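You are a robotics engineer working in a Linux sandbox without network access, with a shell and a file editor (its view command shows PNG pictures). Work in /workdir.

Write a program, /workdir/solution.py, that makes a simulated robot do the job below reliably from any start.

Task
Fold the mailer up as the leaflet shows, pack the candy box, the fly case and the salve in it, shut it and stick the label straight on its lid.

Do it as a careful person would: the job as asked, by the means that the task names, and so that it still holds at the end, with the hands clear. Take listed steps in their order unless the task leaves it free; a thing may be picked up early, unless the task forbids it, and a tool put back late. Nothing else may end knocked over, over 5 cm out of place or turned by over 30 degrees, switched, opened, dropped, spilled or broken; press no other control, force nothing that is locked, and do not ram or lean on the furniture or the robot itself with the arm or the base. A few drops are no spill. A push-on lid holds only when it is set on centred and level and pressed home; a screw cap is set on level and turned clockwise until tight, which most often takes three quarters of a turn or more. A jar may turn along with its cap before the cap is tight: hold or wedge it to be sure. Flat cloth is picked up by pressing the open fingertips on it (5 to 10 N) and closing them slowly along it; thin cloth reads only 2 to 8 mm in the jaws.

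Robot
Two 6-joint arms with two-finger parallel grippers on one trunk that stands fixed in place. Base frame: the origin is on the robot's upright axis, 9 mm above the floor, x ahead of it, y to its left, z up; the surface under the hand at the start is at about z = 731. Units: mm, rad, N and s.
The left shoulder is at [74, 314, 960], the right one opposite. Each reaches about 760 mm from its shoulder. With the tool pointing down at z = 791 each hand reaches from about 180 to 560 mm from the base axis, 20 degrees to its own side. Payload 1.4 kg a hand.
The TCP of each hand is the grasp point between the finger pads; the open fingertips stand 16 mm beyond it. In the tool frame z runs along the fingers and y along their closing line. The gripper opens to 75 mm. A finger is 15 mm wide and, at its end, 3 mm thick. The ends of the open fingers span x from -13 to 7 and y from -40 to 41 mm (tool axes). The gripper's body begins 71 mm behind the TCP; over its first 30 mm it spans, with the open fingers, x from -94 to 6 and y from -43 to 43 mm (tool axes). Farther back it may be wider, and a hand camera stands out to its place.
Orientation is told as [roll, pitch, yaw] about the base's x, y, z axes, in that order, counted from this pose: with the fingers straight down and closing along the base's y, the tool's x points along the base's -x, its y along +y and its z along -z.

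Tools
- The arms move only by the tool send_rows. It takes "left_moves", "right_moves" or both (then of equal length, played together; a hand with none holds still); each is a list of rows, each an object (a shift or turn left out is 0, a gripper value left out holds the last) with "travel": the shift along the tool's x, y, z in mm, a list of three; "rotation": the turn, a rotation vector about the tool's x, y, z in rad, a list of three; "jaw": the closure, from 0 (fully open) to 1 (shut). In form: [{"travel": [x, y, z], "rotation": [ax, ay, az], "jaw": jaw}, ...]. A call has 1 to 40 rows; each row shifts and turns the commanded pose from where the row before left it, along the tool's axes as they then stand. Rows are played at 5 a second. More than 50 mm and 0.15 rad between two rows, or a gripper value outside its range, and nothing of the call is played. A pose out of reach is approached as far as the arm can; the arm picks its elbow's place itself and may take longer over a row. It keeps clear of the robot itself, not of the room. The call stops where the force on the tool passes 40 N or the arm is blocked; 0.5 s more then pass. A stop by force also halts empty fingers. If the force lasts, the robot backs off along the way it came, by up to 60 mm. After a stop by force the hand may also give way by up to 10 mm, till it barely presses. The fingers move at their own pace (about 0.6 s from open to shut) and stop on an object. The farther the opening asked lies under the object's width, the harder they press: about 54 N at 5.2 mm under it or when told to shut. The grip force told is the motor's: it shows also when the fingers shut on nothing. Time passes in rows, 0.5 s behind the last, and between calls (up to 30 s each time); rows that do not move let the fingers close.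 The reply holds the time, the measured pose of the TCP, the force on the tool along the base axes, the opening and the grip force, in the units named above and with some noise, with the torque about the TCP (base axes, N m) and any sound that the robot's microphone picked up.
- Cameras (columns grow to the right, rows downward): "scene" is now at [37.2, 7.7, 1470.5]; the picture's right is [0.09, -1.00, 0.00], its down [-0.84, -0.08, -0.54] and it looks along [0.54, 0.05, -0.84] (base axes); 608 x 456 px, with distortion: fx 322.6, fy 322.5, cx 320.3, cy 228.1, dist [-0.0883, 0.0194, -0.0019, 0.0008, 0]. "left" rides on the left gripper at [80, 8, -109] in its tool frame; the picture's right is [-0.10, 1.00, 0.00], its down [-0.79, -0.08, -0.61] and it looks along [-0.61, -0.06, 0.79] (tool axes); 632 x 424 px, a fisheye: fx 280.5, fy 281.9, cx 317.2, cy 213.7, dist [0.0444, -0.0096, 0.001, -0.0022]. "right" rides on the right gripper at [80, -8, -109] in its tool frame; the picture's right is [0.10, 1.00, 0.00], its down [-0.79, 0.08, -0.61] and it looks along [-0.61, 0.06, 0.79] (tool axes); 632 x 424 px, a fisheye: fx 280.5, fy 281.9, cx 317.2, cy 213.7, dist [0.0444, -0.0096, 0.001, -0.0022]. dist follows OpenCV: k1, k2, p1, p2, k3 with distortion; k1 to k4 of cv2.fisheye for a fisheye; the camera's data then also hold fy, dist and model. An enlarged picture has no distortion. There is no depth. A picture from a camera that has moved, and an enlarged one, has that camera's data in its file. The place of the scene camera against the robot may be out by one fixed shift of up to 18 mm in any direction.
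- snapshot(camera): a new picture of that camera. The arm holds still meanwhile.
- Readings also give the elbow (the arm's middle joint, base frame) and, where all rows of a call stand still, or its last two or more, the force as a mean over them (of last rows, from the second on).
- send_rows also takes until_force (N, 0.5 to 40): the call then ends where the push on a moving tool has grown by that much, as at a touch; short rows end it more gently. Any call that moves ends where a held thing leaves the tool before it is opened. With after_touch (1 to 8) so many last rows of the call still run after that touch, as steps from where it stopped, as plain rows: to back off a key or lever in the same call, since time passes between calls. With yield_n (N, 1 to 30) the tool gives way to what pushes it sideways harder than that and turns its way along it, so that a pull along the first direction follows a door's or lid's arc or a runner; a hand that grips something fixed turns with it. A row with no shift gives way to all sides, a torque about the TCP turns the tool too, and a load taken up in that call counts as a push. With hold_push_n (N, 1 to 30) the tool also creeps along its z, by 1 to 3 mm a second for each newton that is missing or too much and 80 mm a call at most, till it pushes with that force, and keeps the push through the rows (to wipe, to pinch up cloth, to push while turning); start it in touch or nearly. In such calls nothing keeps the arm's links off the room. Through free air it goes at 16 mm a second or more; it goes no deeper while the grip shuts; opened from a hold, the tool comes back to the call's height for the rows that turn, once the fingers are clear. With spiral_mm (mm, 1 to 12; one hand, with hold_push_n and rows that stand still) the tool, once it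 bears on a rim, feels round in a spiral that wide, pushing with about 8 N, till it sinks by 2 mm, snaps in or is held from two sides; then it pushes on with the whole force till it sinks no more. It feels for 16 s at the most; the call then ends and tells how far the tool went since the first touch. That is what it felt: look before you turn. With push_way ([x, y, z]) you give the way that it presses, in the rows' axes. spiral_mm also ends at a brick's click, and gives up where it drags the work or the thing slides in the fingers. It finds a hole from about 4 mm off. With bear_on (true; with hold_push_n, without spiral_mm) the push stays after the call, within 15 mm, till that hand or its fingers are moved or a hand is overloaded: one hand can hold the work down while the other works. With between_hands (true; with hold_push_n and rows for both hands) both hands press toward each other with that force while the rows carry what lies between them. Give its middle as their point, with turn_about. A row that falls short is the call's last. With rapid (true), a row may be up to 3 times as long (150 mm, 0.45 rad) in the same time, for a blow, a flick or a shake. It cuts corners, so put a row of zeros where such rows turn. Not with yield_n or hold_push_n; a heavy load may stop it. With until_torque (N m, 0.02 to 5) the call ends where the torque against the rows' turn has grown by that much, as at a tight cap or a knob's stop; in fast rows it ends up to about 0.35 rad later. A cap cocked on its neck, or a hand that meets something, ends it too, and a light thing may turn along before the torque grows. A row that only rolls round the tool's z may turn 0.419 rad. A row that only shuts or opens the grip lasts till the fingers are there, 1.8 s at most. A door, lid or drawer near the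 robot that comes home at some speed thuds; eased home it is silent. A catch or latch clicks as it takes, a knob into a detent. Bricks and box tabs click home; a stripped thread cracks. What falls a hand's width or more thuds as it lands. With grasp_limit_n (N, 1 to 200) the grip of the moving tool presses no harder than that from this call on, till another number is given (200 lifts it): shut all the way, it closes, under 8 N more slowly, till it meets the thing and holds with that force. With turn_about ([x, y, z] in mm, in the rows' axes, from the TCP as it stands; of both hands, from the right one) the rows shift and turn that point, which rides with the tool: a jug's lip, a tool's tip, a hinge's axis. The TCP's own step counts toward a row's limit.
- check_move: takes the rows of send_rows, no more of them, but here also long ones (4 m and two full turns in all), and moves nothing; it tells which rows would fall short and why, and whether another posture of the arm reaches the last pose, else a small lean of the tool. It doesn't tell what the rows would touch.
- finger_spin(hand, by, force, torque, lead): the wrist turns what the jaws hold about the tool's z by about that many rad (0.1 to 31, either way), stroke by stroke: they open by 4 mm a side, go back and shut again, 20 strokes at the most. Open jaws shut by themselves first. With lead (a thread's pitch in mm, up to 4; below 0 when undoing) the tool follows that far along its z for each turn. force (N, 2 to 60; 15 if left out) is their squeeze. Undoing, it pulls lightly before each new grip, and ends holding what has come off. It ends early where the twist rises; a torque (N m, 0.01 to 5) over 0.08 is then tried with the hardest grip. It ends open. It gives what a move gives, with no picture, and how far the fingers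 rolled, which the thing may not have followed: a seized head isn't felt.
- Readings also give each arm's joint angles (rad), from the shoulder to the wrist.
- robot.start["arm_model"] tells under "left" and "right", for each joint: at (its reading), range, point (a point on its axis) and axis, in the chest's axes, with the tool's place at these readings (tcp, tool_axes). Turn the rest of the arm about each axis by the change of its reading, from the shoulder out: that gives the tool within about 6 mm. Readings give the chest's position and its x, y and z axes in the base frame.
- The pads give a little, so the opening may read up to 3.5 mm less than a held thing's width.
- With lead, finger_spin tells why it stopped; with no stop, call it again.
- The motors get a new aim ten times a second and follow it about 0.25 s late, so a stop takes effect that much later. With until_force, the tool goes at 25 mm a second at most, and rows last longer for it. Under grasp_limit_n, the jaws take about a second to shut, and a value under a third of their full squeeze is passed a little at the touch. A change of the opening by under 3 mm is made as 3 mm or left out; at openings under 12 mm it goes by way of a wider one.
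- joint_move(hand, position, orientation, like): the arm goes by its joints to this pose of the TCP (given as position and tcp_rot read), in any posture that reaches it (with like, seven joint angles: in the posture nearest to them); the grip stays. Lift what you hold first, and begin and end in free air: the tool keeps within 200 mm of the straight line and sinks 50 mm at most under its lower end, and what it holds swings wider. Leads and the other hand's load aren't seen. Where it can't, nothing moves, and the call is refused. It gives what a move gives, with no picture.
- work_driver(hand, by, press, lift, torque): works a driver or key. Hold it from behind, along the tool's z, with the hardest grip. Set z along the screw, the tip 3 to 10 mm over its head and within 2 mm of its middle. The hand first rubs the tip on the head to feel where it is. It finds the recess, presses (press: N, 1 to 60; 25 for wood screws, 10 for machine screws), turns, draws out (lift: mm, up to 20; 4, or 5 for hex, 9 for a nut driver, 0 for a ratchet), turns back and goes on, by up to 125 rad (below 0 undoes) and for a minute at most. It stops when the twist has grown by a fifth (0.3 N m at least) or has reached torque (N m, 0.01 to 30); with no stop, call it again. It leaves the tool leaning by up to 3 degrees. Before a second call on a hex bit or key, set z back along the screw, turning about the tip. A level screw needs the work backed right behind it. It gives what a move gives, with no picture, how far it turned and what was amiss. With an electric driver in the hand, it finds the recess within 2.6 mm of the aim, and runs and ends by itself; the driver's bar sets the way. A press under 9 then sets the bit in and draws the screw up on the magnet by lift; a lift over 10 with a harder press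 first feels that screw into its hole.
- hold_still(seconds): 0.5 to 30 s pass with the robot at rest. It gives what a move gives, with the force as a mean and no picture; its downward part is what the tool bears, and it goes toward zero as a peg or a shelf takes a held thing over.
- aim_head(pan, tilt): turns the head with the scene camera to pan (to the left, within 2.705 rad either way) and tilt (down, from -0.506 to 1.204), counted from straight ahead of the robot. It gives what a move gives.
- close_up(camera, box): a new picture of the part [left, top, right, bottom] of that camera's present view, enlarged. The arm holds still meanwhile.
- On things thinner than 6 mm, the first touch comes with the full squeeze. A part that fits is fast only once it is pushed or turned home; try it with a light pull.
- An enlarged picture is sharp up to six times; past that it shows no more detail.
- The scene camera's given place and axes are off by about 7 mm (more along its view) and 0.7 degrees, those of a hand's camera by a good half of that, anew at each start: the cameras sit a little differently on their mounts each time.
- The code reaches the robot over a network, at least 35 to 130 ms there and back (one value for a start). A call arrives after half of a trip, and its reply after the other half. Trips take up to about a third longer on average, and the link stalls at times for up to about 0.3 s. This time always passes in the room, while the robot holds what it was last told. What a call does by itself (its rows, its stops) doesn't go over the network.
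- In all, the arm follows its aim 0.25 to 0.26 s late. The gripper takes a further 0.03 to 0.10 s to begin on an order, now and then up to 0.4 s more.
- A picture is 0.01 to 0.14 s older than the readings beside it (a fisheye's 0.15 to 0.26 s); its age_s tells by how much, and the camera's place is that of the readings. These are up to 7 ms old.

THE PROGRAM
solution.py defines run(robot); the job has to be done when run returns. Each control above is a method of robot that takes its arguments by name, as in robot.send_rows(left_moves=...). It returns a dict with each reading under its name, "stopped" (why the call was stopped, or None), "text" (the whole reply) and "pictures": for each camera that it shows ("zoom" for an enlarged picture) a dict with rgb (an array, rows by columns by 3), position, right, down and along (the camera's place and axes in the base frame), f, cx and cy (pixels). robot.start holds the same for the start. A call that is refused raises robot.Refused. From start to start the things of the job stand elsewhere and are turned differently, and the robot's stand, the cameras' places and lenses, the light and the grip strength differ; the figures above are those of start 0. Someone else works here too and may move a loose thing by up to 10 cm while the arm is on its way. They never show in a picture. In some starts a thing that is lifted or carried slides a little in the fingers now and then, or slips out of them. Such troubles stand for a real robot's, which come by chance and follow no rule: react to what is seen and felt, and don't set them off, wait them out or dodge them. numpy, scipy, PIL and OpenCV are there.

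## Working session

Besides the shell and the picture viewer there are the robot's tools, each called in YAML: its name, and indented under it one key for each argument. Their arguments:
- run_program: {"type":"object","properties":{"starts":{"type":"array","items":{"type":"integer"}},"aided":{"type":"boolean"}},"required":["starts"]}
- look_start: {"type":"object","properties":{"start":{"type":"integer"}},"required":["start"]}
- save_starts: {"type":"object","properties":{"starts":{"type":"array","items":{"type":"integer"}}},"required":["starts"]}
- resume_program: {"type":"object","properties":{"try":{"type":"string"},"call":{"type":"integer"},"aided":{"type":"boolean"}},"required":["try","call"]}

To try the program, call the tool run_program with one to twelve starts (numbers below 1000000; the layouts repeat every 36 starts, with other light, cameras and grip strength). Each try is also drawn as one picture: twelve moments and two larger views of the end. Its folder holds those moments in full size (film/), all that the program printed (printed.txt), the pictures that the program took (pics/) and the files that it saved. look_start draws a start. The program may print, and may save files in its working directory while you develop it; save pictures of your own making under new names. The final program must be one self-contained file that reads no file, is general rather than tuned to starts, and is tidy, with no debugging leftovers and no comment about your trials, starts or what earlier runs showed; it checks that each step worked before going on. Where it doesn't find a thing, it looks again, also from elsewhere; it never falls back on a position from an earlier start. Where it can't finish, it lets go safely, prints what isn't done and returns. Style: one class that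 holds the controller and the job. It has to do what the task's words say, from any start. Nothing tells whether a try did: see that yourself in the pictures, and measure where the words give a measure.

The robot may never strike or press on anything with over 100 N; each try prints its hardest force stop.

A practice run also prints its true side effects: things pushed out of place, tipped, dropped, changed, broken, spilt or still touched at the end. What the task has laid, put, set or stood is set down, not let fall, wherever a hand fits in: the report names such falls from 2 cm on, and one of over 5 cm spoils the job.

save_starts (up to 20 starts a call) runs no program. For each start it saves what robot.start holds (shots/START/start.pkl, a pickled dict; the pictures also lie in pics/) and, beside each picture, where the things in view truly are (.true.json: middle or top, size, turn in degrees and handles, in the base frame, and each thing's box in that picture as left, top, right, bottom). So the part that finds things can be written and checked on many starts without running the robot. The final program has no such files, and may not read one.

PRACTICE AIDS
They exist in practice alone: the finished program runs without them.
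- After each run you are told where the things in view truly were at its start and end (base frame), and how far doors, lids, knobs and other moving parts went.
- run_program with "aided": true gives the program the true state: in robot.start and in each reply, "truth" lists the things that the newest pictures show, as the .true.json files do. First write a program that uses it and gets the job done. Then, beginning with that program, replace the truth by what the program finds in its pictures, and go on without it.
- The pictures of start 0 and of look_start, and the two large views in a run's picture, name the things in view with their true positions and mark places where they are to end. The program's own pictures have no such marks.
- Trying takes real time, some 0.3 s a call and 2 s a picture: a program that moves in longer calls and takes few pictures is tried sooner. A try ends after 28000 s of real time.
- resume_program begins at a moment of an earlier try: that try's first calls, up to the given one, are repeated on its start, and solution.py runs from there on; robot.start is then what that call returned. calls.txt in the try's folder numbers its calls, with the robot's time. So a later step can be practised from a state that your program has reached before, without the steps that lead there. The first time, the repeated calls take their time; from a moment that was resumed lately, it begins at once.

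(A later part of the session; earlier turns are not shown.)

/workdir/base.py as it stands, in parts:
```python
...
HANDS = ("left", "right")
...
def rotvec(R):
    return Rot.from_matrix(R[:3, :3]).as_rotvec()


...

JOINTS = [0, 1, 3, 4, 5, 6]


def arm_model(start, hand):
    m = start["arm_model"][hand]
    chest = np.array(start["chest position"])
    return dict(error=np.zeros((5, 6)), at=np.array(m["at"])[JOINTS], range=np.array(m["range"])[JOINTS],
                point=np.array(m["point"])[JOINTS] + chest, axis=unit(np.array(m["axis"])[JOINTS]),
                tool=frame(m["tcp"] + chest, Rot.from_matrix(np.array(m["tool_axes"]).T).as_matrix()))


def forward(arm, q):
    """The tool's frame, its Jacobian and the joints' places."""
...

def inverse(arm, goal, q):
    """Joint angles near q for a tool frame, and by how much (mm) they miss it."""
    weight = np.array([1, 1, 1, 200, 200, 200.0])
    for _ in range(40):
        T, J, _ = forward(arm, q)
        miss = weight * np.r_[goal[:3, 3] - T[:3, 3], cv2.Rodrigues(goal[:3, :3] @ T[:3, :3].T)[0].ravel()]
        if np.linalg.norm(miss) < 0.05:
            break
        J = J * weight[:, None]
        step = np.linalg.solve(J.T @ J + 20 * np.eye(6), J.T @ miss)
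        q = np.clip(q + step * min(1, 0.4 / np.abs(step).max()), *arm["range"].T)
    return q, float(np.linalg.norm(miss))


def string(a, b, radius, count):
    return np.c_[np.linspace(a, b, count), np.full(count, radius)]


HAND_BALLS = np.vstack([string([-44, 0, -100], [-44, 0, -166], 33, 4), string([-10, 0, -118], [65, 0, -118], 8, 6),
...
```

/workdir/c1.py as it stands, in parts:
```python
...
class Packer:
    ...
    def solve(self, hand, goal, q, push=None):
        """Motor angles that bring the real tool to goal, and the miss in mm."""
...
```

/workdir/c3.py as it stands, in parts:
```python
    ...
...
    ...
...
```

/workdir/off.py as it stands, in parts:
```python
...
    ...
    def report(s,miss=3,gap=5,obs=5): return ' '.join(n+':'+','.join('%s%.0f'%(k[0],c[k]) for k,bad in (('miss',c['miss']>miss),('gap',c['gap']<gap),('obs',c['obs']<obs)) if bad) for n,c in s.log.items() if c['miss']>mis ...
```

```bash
        self.settle(hand)
        self.go(hand, ridge(outer), (90, 35, 20), speed=30, push=(0, -1, -1.5))
        self.go(hand, [ridge(a) for a in np.linspace(outer, 90, 4)[1:]], [(90, inward, 20) for inward in (32, 26, 20)],
                speed=30, push=[(0, -2.5, -2), (0, -2.5, -3), (0, -3, -4)])
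        self.go(hand, (0, 89, 60), (90, 15, 20), speed=30, push=(0, -2, -10))
        self.withdraw(OTHER[hand])
        self.go(hand, (0, 89, 60), (90, -5, 20), speed=30, push=(0, -2, -13), rest=35)
        self.go(hand, [(0, 89, 61), (0, 105, 75), (0, 150, 110)], (90, 5, 20), speed=50)

    def seat_tab(self, hand):
        """Roll the side shut again and stroke it down between the fingers, till its tab finds the slot."""
        tilt = (0, 0, 28)
        self.hold(OTHER[hand], 8)
        self.come(hand, [(-10, 115, 120), (0, 100, 44)], (0, 5, 28), jaw=75)
        self.go(hand, [(0, 85, 47), (0, 70, 52), (0, 56, 53)], (0, 10, 28), speed=50, push=(0, -2, 0))
        for z, jaw, inward in ((49, 46, 10), (35, 46, 5), (25, 36, 0), (22, 22, 0)):
            self.go(hand, (0, 92, z), (0, inward, 28), (0, jaw / 2, TIP), 40, jaw=jaw)
        self.go(hand, (0, 90, 32), tilt, speed=30, jaw=14, rest=2)
        for _ in range(3):
            self.go(hand, (0, 90, 40), tilt, speed=30, jaw=14)
            self.go(hand, (0, 90, 40), tilt, jaw=10, rest=3)
            self.go(hand, (0, 90, 14), tilt, speed=20, push=(0, 0, -3), rest=3)
            self.go(hand, (0, 90, 14), tilt, jaw=16, rest=3)
            self.go(hand, (0, 90, 40), tilt, speed=30)
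            self.go(hand, (0, 90, 40), tilt, jaw=0, rest=5, grasp_limit_n=3)
            for force in (4, 8, 12, 16):
                if not self.clicks and self.tip(hand)[2] > 12:
                    self.go(hand, (0, 90, self.tip(hand)[2] - 4), tilt, speed=30, push=(0, 0, -force), rest=2)
            self.go(hand, (0, 90, self.tip(hand)[2]), tilt, speed=30, push=(0, 0, -1), rest=1)
            self.go(hand, (0, 90, self.tip(hand)[2]), tilt, jaw=15, rest=2, grasp_limit_n=200)
            if self.clicks:
                break
        self.go(hand, (0, 88, 30), tilt, jaw=50, rest=3)
        self.go(hand, [(0, 88, 80), (0, 120, 110)], tilt)

    def press_top(self, hand):
        """Press a rolled side home from above."""
        self.come(hand, [(0, 120, 120), (0, 89, 72)], (90, 0, 20))
        self.settle(hand)
        for force in (2, 6, 12):
            self.go(hand, (0, 89, 60), (90, 0, 20), speed=30, push=(0, 0, -force), rest=2)
        self.go(hand, [(0, 89, 65), (0, 89, 90)], (90, 0, 20))

    def fold_side(self, hand):
        outer, top, inner = (f"{hand} {wall}" for wall in ("outer", "top", "inner"))
        self.achieve(inner, 50, {inner: 68}, self.raise_inner, hand)
        for end, ear in ((1, hand + " back ear"), (-1, hand + " front ear")):
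            self.achieve(ear, 75, {ear: 90}, self.fold_ear, hand, end)
        if not self.locked:
            self.attempt({}, self.nudge_walls, hand)
        self.achieve(outer, 35, {outer: 52, inner: 25}, self.pull_side, hand)
        self.clicks = 0
        self.achieve(inner, 80, {outer: 52, top: 32, inner: 74}, self.roll_side, hand)
        for _ in range(4):
            if self.folds[outer] < 80:
                self.attempt({outer: 52, top: 50, inner: 68}, self.crease_top, hand)
                self.clicks = 0
                self.attempt({outer: 90, top: 85, inner: 94}, self.seat_tab, hand)
            if self.folds[outer] > 80:
                self.attempt({outer: 90, top: 87, inner: 92}, self.press_top, hand)
                if self.clicks and self.folds[outer] > 80:
                    shut = ["front", outer, top, inner, hand + " back ear", hand + " front ear"]
                    self.folds.update(dict.fromkeys(shut, 89.5))
                    self.locked.update(shut)
                    return
        raise RuntimeError(f"the tab of the mailer's {hand} side does not click")

    def fold_walls(self):
        self.achieve("left inner", 50, {"left inner": 68}, self.raise_inner, "left")
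        self.achieve("front", 15, {"front": 25}, self.crease_wall, -1)
        self.achieve("back", 13, {"back": 20}, self.crease_wall, 1)
        self.achieve("front", 80, {"front": 85}, self.bend_front)
        self.achieve("back", 32, {"back": 42}, self.lift_back)
        self.achieve("back", 80, {"back": 85}, self.bend_back)
EOF
cat > c2.py <<'EOF'

    # Seeing

    def look(self, point, radius):
        """An enlarged picture of the head's camera round a point; pic["T"] maps the world into it."""
        P = put(self.scene["T"], point)
        u, v = project(self.scene, P)
        half = max(radius * self.scene["f"] / P[2], 38)
        height, width = self.scene["rgb"].shape[:2]
        box = np.clip([u - half * 4 / 3, v - half, u + half * 4 / 3, v + half], 0, [width, height] * 2)
        pic = dict(self.robot.close_up(camera="scene", box=[int(b) for b in box])["pictures"]["zoom"])
        pic["T"] = inv(self.level @ camera_frame(pic))
        return pic

    def overview(self):
        self.scene = dict(self.robot.snapshot(camera="scene")["pictures"]["scene"])
        self.scene["T"] = inv(self.level @ camera_frame(self.scene))
        return self.scene

    def find_blank(self):
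        """Find the flat blank. As it lies level, it also tells how the head's camera really sits."""
        self.move({h: [frame([215, self.goal[h][1, 3], 1000], DOWN), PARK[h]] for h in HANDS}, 220)
        self.anchor()
        for pan, tilt in ((0.08, 1.05), (0.3, 0.9), (-0.2, 0.9)):
            self.state = self.robot.aim_head(pan=pan, tilt=tilt)
            T = self.overview()["T"]
            rough = inv(T) @ match_outline(self.scene, T @ frame([420, 0, 741]), range(0, 360, 5), 300)
            pic = self.look(put(rough, [50, 0, 0]), 240)
            T, good, _ = fit_outline(pic, pic["T"] @ rough)
            if good > 100:
                box = inv(pic["T"]) @ T
                self.box = frame(box[:3, 3], turn(UP, heading(box)))
                self.level = self.box @ inv(box)
                self.scene["T"] = self.scene["T"] @ inv(self.level)
                return
        raise RuntimeError("the flat mailer is not to be seen")

    def survey(self, expected):
        """Measure where the mailer is and how its panels stand; expected holds the folds that should have changed."""
        spreads = {name: max(abs(angle - self.folds[name]) + 30, 45) for name, angle in expected.items()}
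        spreads = np.array([0] + [spreads.get(name, 0.5 if name in self.locked else 20) for name in NAMES[1:]])
        guess = np.array([0, *{**self.folds, **expected}.values(), 0, 0])
        for shift, swing in ((40, 12), (150, 50)):
            pic = self.look(put(self.box, (25, 0, 50)), shift + (90 if "right top" in self.locked else 145))
            shape, found, seen = fit_shape(pic, pic["T"] @ self.box, guess, spreads, shift, swing)
            if found.sum() > 0.7 * seen.sum():
                self.box = self.work = self.box @ frame([*shape[-2:], 0], turn(UP, shape[0]))
                self.folds = dict(zip(NAMES[1:], shape[1:-2]))
                return
        raise RuntimeError("the mailer is not to be seen as it should be")

    def calibrate(self, hand):
        """Find the arm's errors from views of the flat blank through the hand's own camera."""
        arm, views, pics = self.arm[hand], [], []
        self.work = frame(put(self.box, MIDDLE))
        for tilt, place in VIEWS:
            goal = self.pose(hand, place, tilt, (0, 0, 0))
            back = unit((arm["point"][0] - goal[:3, 3]) * [1, 1, 0])
            goals = (frame(nearer * back) @ goal for nearer in (0, 40, -40, 80, -80, 120, -120, 160, -160))
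            goal = next((g for g in goals if self.room(hand, g) > 15), None)
            if goal is None:
                continue
            self.move({hand: goal}, 220, rest=1)
            pic = dict(self.robot.snapshot(camera=hand)["pictures"][hand])
            pic["mount"] = inv(self.reading(hand)) @ camera_frame(pic)
            pics.append(pic)
            T, good, found = fit_outline(pic, match_outline(pic, inv(camera_frame(pic)) @ self.box, range(-9, 10, 3), 60))
            if good > 70 and good > 0.85 * found:
                views.append((self.motors(hand), self.box @ inv(T)))
        self.withdraw()
        mount = between(pics[0]["mount"], pics[-1]["mount"], 0.5)
        tips = find_fingertips(pics, put(inv(mount), FINGERTIPS))

        def miss(x):
            e = x.reshape(5, 6) * ERROR_SPREAD
            K = mount @ small(e[4])
            out = [x * 0.6, (project(pics[0], put(inv(K), FINGERTIPS)) - tips).ravel() * 1.5]
            for q, C in views:
                E = K @ inv(C) @ true_tool(arm, q, error=e)
                out += [E[:3, 3], rotvec(E) * 200]
            return np.concatenate(out)
        fit = least_squares(miss, np.zeros(30), loss="soft_l1", f_scale=1.5, max_nfev=25)
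        arm["error"] = fit.x.reshape(5, 6) * ERROR_SPREAD
        arm["mount"] = mount @ small(arm["error"][4])
        self.goal[hand] = true_tool(arm, self.q[hand])
        before = self.box
        self.survey({})
        moved = np.linalg.norm(put(inv(before) @ self.box, RIM) - RIM, axis=1).max()
        self.note(hand, 'cal', len(views), fit.fun[30:34], '%.2f' % fit.fun[34:].std(), '%.1f' % moved)
        return len(views) >= 5 and fit.fun[34:].std() < 2 and moved < 4

    def obstacles(self):
        """The blocks that the arms keep clear of: each one's frame, half sizes and height."""
        blocks = [(frame([0, 0, 890]), (165, 420), 0)]
        if self.leaflet is not None:
            blocks += [(self.leaflet @ frame([65, 210, 0]), (65 - top / 5, 210), top + 60) for top in (0, 60, 120, 190)]
        if self.feeder is not None:
            blocks += [(self.feeder @ frame([34, 0, 0]), (72, 60), 3)]
        return blocks

    def clearance(self, balls):
        gaps = []
        for T, halves, top in self.obstacles():
            P = put(inv(T), balls[..., :3])
            P[..., :2] = np.abs(P[..., :2])
            beyond = P - (*halves, top)
            gaps.append(np.linalg.norm(np.maximum(beyond, 0), axis=-1) + np.minimum(beyond.max(-1), 0) - balls[..., 3])
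        return np.min(gaps, (0, -1))

    def room(self, hand, pose):
        """By how many mm the arm at this pose clears the obstacles; below zero also where it does not reach."""
        q, miss = self.solve(hand, pose, ELBOW_UP)
        return -50 - miss if miss > 1 else self.clearance(arm_balls(self.arm[hand], q))
EOF
cat >> vis.py <<'EOF'


def find_fingertips(pics, guesses):
    """The pixels of the two open fingertips: the top ends of what looks alike in all of a hand's pictures."""
    greens = np.array([greenness(pic) for pic in pics])
    tint = greens.std(0) + np.abs(greens - np.median(greens[:, 360:400, 280:360], (1, 2), keepdims=True)).mean(0)
    du, dv = np.meshgrid(np.arange(-30, 30, 0.25), np.arange(-25, 45, 0.25))
    tips = []
    for u, v in project(pics[0], guesses):
        patch = sample(tint, np.dstack([u + du, v + dv]))
        dark = patch < (np.percentile(patch[-60:], 15) + np.median(patch[:100, 80:160])) / 2
        _, labels, stats, _ = cv2.connectedComponentsWithStats(dark.astype(np.uint8))
        finger = labels == 1 + np.argmax(stats[1:, 4])
        top = dv[finger].min()
        tips.append([u + du[finger & (dv < top + 2.5)].mean(), v + top])
    return np.array(tips)
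EOF
: > c4.py
cat > off.py <<'EOF'
import os,pickle,glob,sys,itertools,time
FILES='base card vis track things c1 c2 c3 c4'.split()
def source(): return ''.join(open(f+'.py').read()+('' if f[0]=='c' and f!='card' else '\n\n') for f in FILES)
exec(compile(source(),'SRC','exec'))
np.set_printoptions(precision=1,suppress=True,linewidth=200)
from scipy.spatial import cKDTree
LONG={'F':'front','B':'back','lid':'lid','tuck':'tuck',**{a+k:b+' '+v for a,b in (('L','left'),('R','right')) for k,v in dict(fe='front ear',be='back ear',w='wing',o='outer',t='top',i='inner').items()}}
SH={v:k for k,v in LONG.items()}
LAY=pickle.load(open('lay.pkl','rb'))
START=pickle.load(open('shots/0/start.pkl','rb'))
class Rb:
    start=START
    def __getattr__(s,k): return lambda **kw: START
class Dry(Packer):
    "records per step: worst reach miss, arm-arm gap, obstacle gap, balls in box frame"
    def __init__(s,x=440,y=0,a=0,lay=None,z=741):
        Packer.__init__(s,Rb()); s.log={}; s.begin('init'); s.move(PARK); s.adrift=False
        if lay is not None:
            l=LAY[lay]; t=l['T']['label']; s.leaflet=l['leaf']; s.table=l['E']; s.feeder=frame(t['centre'],turn(UP,t['yaw']+90)); z=l['box'][2,3]
        s.box=s.work=frame([x,y,z],turn(UP,a)); s.log={}
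    def begin(s,n): s.cur=s.log.setdefault(n,dict(miss=0,gap=99,obs=99,balls=[],rows=0))
    def note(s,*a): pass
    def aim(s,h): return (s.q[h],s.goal[h],s.push[h])
    def play(s,plan,jaw,rest=0,**k):
        c=s.cur; n=len(next(iter(plan.values()))); c['rows']+=n+3+rest
        B={h:arm_balls(s.arm[h],s.q[h]) for h in HANDS}
        f=sys._getframe()
        while f.f_code.co_name in('play','move','go','come','sweep','bend','press','hold'): f=f.f_back
        for i in range(n-1,-1,-2):
            for h in plan:
                q,g,p=plan[h][i]; B[h]=b=arm_balls(s.arm[h],q); D=inv(g)@true_tool(s.arm[h],q,p)
                m=np.hypot(np.linalg.norm(D[:3,3]),200*np.linalg.norm(rotvec(D))); o=s.clearance(b)
                if m>c['miss']: c['miss']=m; c['miss@']=(h[0],f.f_lineno)
                if o<c['obs']: c['obs']=o; c['obs@']=(h[0],f.f_lineno)
                c['balls'].append(np.c_[put(inv(s.box),b[:,:3]),b[:,3]])
            g=ball_gap(*B.values())
            if g<c['gap']: c['gap']=g; c['gap@']=f.f_lineno
    def bend(s,hand,place,angles,tilt,*a,**k): s.sweep(hand,place,angles,tilt); s.cur['rows']+=3*len(angles)
    def settle(s,*a): pass
    def tool(s,h): return s.goal[h]
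    def attempt(s,e,step,*a):
        s.begin(step.__name__+''.join(str(x)[0] for x in a)); Packer.attempt(s,e,step,*a); s.clicks=1
    def survey(s,e): s.folds.update(e)
    def wait(s,t): s.cur['rows']+=5*t
    def report(s,miss=3,gap=5,obs=5): return ' '.join(n+':'+','.join('%s%.0f'%(k[0],c[k]) for k,bad in (('miss',c['miss']>miss),('gap',c['gap']<gap),('obs',c['obs']<obs)) if bad) for n,c in s.log.items() if c['miss']>miss or c['gap']<gap or c['obs']<obs)
EOF
cat > t.py <<'EOF'
exec(open('off.py').read())
def body(*a):
    j=Dry(*a); j.fold_walls()
    for h in HANDS: j.fold_side(h)
    return j
t=time.time(); j=body(); print(time.time()-t)
for n,c in j.log.items(): print(n,'%.0fs miss %.0f gap %.0f obs %.0f'%(c['rows']/5,c['miss'],c['gap'],c['obs']),c.get('gap@'))
for a in [(380,0,0),(410,0,0),(480,0,0),(440,70,0),(440,150,0),(440,150,15),(440,-70,0),(440,-150,0),(440,-150,-15),(480,-120,0),(440,0,15),(440,0,-15)]: print(a,body(*a).report())
EOF
python3 t.py
```

```text
5.225837469100952
raise_innerl 30s miss 0 gap 64 obs 98 956
crease_wall- 27s miss 0 gap 99 obs 39 None
crease_wall1 26s miss 0 gap 99 obs 30 None
bend_front 35s miss 1 gap 36 obs 83 990
lift_back 29s miss 0 gap 59 obs 92 1009
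bend_back 45s miss 0 gap 99 obs 99 None
fold_earl1 30s miss 0 gap 37 obs 82 1045
fold_earl- 29s miss 0 gap 55 obs 81 1045
nudge_wallsl 28s miss 0 gap 75 obs 82 1058
pull_sidel 26s miss 0 gap 62 obs 81 1067
roll_sidel 28s miss 0 gap 32 obs 81 1079
crease_topl 33s miss 0 gap 42 obs 81 740
seat_tabl 74s miss 0 gap 23 obs 81 1106
press_topl 13s miss 0 gap 99 obs 99 None
raise_innerr 29s miss 0 gap 84 obs 81 956
fold_earr1 30s miss 0 gap 37 obs 82 1045
fold_earr- 29s miss 0 gap 55 obs 81 1045
pull_sider 26s miss 0 gap 62 obs 81 1067
roll_sider 28s miss 0 gap 32 obs 81 1079
crease_topr 32s miss 0 gap 42 obs 81 740
seat_tabr 74s miss 0 gap 23 obs 81 1106
press_topr 13s miss 0 gap 99 obs 99 None
(380, 0, 0) crease_wall-:o-21 crease_wall1:o-20
(410, 0, 0) 
(480, 0, 0) lift_back:m29
(440, 70, 0) 
(440, 150, 0) lift_back:m55 bend_back:m9
(440, 150, 15) crease_wall-:o3 crease_wall1:m469,o3 bend_front:m469 lift_back:m463 bend_back:m69 raise_innerr:m32
(440, -70, 0) 
(440, -150, 0) crease_wall-:m18 crease_wall1:m3 bend_front:m20
(440, -150, -15) raise_innerl:m8 crease_wall-:m469 crease_wall1:m469 bend_front:m446 nudge_wallsl:m469 pull_sidel:m469 roll_sidel:m469 crease_topl:m469 seat_tabl:m469 press_topl:m469 raise_innerr:m469 fold_earr1:m469 fold_earr-:m469 pull_sider:m469 roll_sider:m469 crease_topr:m469 seat_tabr:m469
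(480, -120, 0) crease_wall-:m469 crease_wall1:m469 bend_front:m469 lift_back:m469 bend_back:m469 fold_earl1:m469 fold_earl-:m469 nudge_wallsl:m491 pull_sidel:m469 roll_sidel:m469 crease_topl:m469 seat_tabl:m469 press_topl:m469 raise_innerr:m469 fold_earr1:m469 fold_earr-:m469 pull_sider:m469 roll_sider:m469 crease_topr:m469 seat_tabr:m469 press_topr:m469
(440, 0, 15) crease_wall-:o3 crease_wall1:o3 lift_back:m469 bend_back:m469 fold_earl1:m469 fold_earl-:m469 nudge_wallsl:m469 pull_sidel:m469 roll_sidel:m469 crease_topl:m469 seat_tabl:m469 raise_innerr:m469 fold_earr1:m469 fold_earr-:m469 pull_sider:m469 roll_sider:m469 crease_topr:m469 seat_tabr:m469 press_topr:m469
(440, 0, -15) crease_wall-:m14
```

```bash
cd /workdir && python3 - <<'EOF'
s=open('base.py').read()
a=s.index('def inverse'); b=s.index('def string')
s=s[:a]+'''def inverse(arm, goal, q):
    """Joint angles near q for a tool frame, and by how much they miss it. Short of reach, the tool leans."""
    weight = np.array([1, 1, 1, 30, 30, 30.0])
    low, high = arm["range"].T
    for _ in range(40):
        T, J, _ = forward(arm, q)
        miss = weight * np.r_[goal[:3, 3] - T[:3, 3], cv2.Rodrigues(goal[:3, :3] @ T[:3, :3].T)[0].ravel()]
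        J = J * weight[:, None]
        for _ in range(2):
            step = np.linalg.solve(J.T @ J + 2 * np.eye(6), J.T @ miss)
            J = J * np.where(step > 0, q < high, q > low)
        q = np.clip(q + step * min(1, 0.4 / (np.abs(step).max() + 1e-9)), low, high)
        if np.abs(step).max() < 0.001:
            break
    return q, float(np.linalg.norm(miss))


'''+s[b:]
open('base.py','w').write(s)
exec(open('off.py').read())
np.set_printoptions(precision=2)
for h in HANDS:
    arm=arm_model(START,h); print(arm['range'].T)
    qs=np.arange(0,3.7,0.02); d=[np.linalg.norm(np.subtract(*forward(arm,np.array([0,1,q,0,1,0]))[2][[1,3]])) for q in qs]; print(qs[np.argmax(d)],max(d))
EOF
```

```text
[[-2.58 -1.54  0.03 -1.54  0.03 -2.06]
 [ 3.02  2.06  3.05  1.54  3.11  2.06]]
0.24 516.2516627696535
[[-2.58 -1.54  0.03 -1.54  0.03 -2.06]
 [ 3.02  2.06  3.05  1.54  3.11  2.06]]
0.24 516.1799740633897
```

```bash
cd /workdir && python3 - <<'EOF'
s=open('base.py').read()
s=s.replace('''    return dict(error=np.zeros((5, 6)), at=np.array(m["at"])[JOINTS], range=np.array(m["range"])[JOINTS],''','''    limits = np.array(m["range"])[JOINTS]
    limits[2, 0] = STRAIGHTEST_ELBOW
    return dict(error=np.zeros((5, 6)), at=np.array(m["at"])[JOINTS], range=limits,''').replace("JOINTS = [0, 1, 3, 4, 5, 6]\n","JOINTS = [0, 1, 3, 4, 5, 6]\nSTRAIGHTEST_ELBOW = 0.5\n")
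open('base.py','w').write(s)
s=open('off.py').read()
s=s.replace("200*np.linalg.norm(rotvec(D))","57*np.linalg.norm(rotvec(D))")
open('off.py','w').write(s)
EOF
cat > t.py <<'EOF'
exec(open('off.py').read())
def body(*a):
    j=Dry(*a); j.fold_walls()
    for h in HANDS: j.fold_side(h)
    return j
for a in [(480,0,0),(440,150,0),(440,150,15),(410,150,0),(440,-150,0),(440,-150,-15),(480,-120,0),(440,0,15),(440,0,-15)]: print(a,body(*a).report())
j=body()
xs=np.arange(-200,300,40); print(' '*14,' '.join('%4d'%x for x in xs))
for sgn,top in ((-1,80),(1,250)):
  print('side',sgn)
  for n,c in j.log.items():
    b=np.vstack(c['balls']); b=b[b[:,2]-b[:,3]<top]; r=np.sqrt(b[:,3]**2-np.maximum(b[:,2]-top,0)**2)
    if sgn>0: b[:,0]-=b[:,2]/5
    w=[max([0,*(sgn*b[:,1]+np.sqrt(np.maximum(r**2-(b[:,0]-x)**2,0)))[abs(b[:,0]-x)<r+10]]) for x in xs]
    if max(w)>170: print('%-14s'%n,' '.join('%4d'%x if x>130 else '   .' for x in w))
EOF
python3 t.py
```

```text
(480, 0, 0) lift_back:m4
(440, 150, 0) lift_back:m7 bend_back:m3
(440, 150, 15) crease_wall-:o3 crease_wall1:m3,o3 lift_back:m37 bend_back:m23 raise_innerr:m18
(410, 150, 0) crease_wall1:o4
(440, -150, 0) crease_wall-:m6 bend_front:m3
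(440, -150, -15) raise_innerl:m18 crease_wall-:m50 crease_wall1:m13 bend_front:m9 nudge_wallsl:m6
(480, -120, 0) crease_wall-:m19 crease_wall1:m6 bend_front:m6 lift_back:m4
(440, 0, 15) crease_wall-:o3 crease_wall1:o3 lift_back:m9 bend_back:m7
(440, 0, -15) 
               -200 -160 -120  -80  -40    0   40   80  120  160  200  240  280
side -1
crease_wall1      .    .    .    .    .    .  176    .    .    .    .    .    .
bend_front        .  210  194    .    .    .    .    .    .    .    .    .    .
lift_back         .    .    .    .    .    .    .  167  161  181  203  213    .
raise_innerr      .  213  213    .  246  231  229    .    .    .    .    .    .
fold_earr1        .    .    .    .  177  266  286  268    .    .    .    .    .
fold_earr-        .  165  287  284  266  233    .    .    .    .    .    .    .
pull_sider        .    .    .    .    .  183    .    .    .    .    .    .    .
roll_sider        .    .    .    .    .  189    .    .    .    .    .    .    .
side 1
raise_innerl    361  331  322  315  314  268  266  229    .    .    .    .    .
crease_wall-    363  330  301  322  289  250  225  189  144    .    .    .    .
crease_wall1    353  301  253  222  213  213  213  213  147    .    .    .    .
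bend_front      342  298  239  217  215  159    .    .    .    .    .    .    .
lift_back       338  276  222  189    .    .    .    .    .    .    .    .    .
bend_back       361  325  313  315  273  244    .    .    .    .    .    .    .
fold_earl1      382  368  333  343  330  307  303  145    .    .    .    .    .
fold_earl-      366  333  325  317  300  193    .    .    .    .    .    .    .
nudge_wallsl    304  328  319  262  246  261  270  272  207    .    .    .    .
pull_sidel      354  325  312  311  263  254  231    .    .    .    .    .    .
roll_sidel      360  313  315  306  273  263    .    .    .    .    .    .    .
crease_topl     378  349  343  344  277  137    .    .    .    .    .    .    .
seat_tabl       349  306  253  232  209  156    .    .    .    .    .    .    .
press_topl      345  291  238  219    .    .    .    .    .    .    .    .    .
raise_innerr    337  274  245  190    .    .    .    .    .    .    .    .    .
fold_earr1      337  283  243  207  154    .    .    .    .    .    .    .    .
fold_earr-      337  296  247  200  145    .    .    .    .    .    .    .    .
pull_sider      337  274  245  190    .    .    .    .    .    .    .    .    .
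roll_sider      337  274  245  190    .    .    .    .    .    .    .    .    .
crease_topr     337  274  245  190    .    .    .    .    .    .    .    .    .
seat_tabr       337  274  245  190    .    .    .    .    .    .    .    .    .
```

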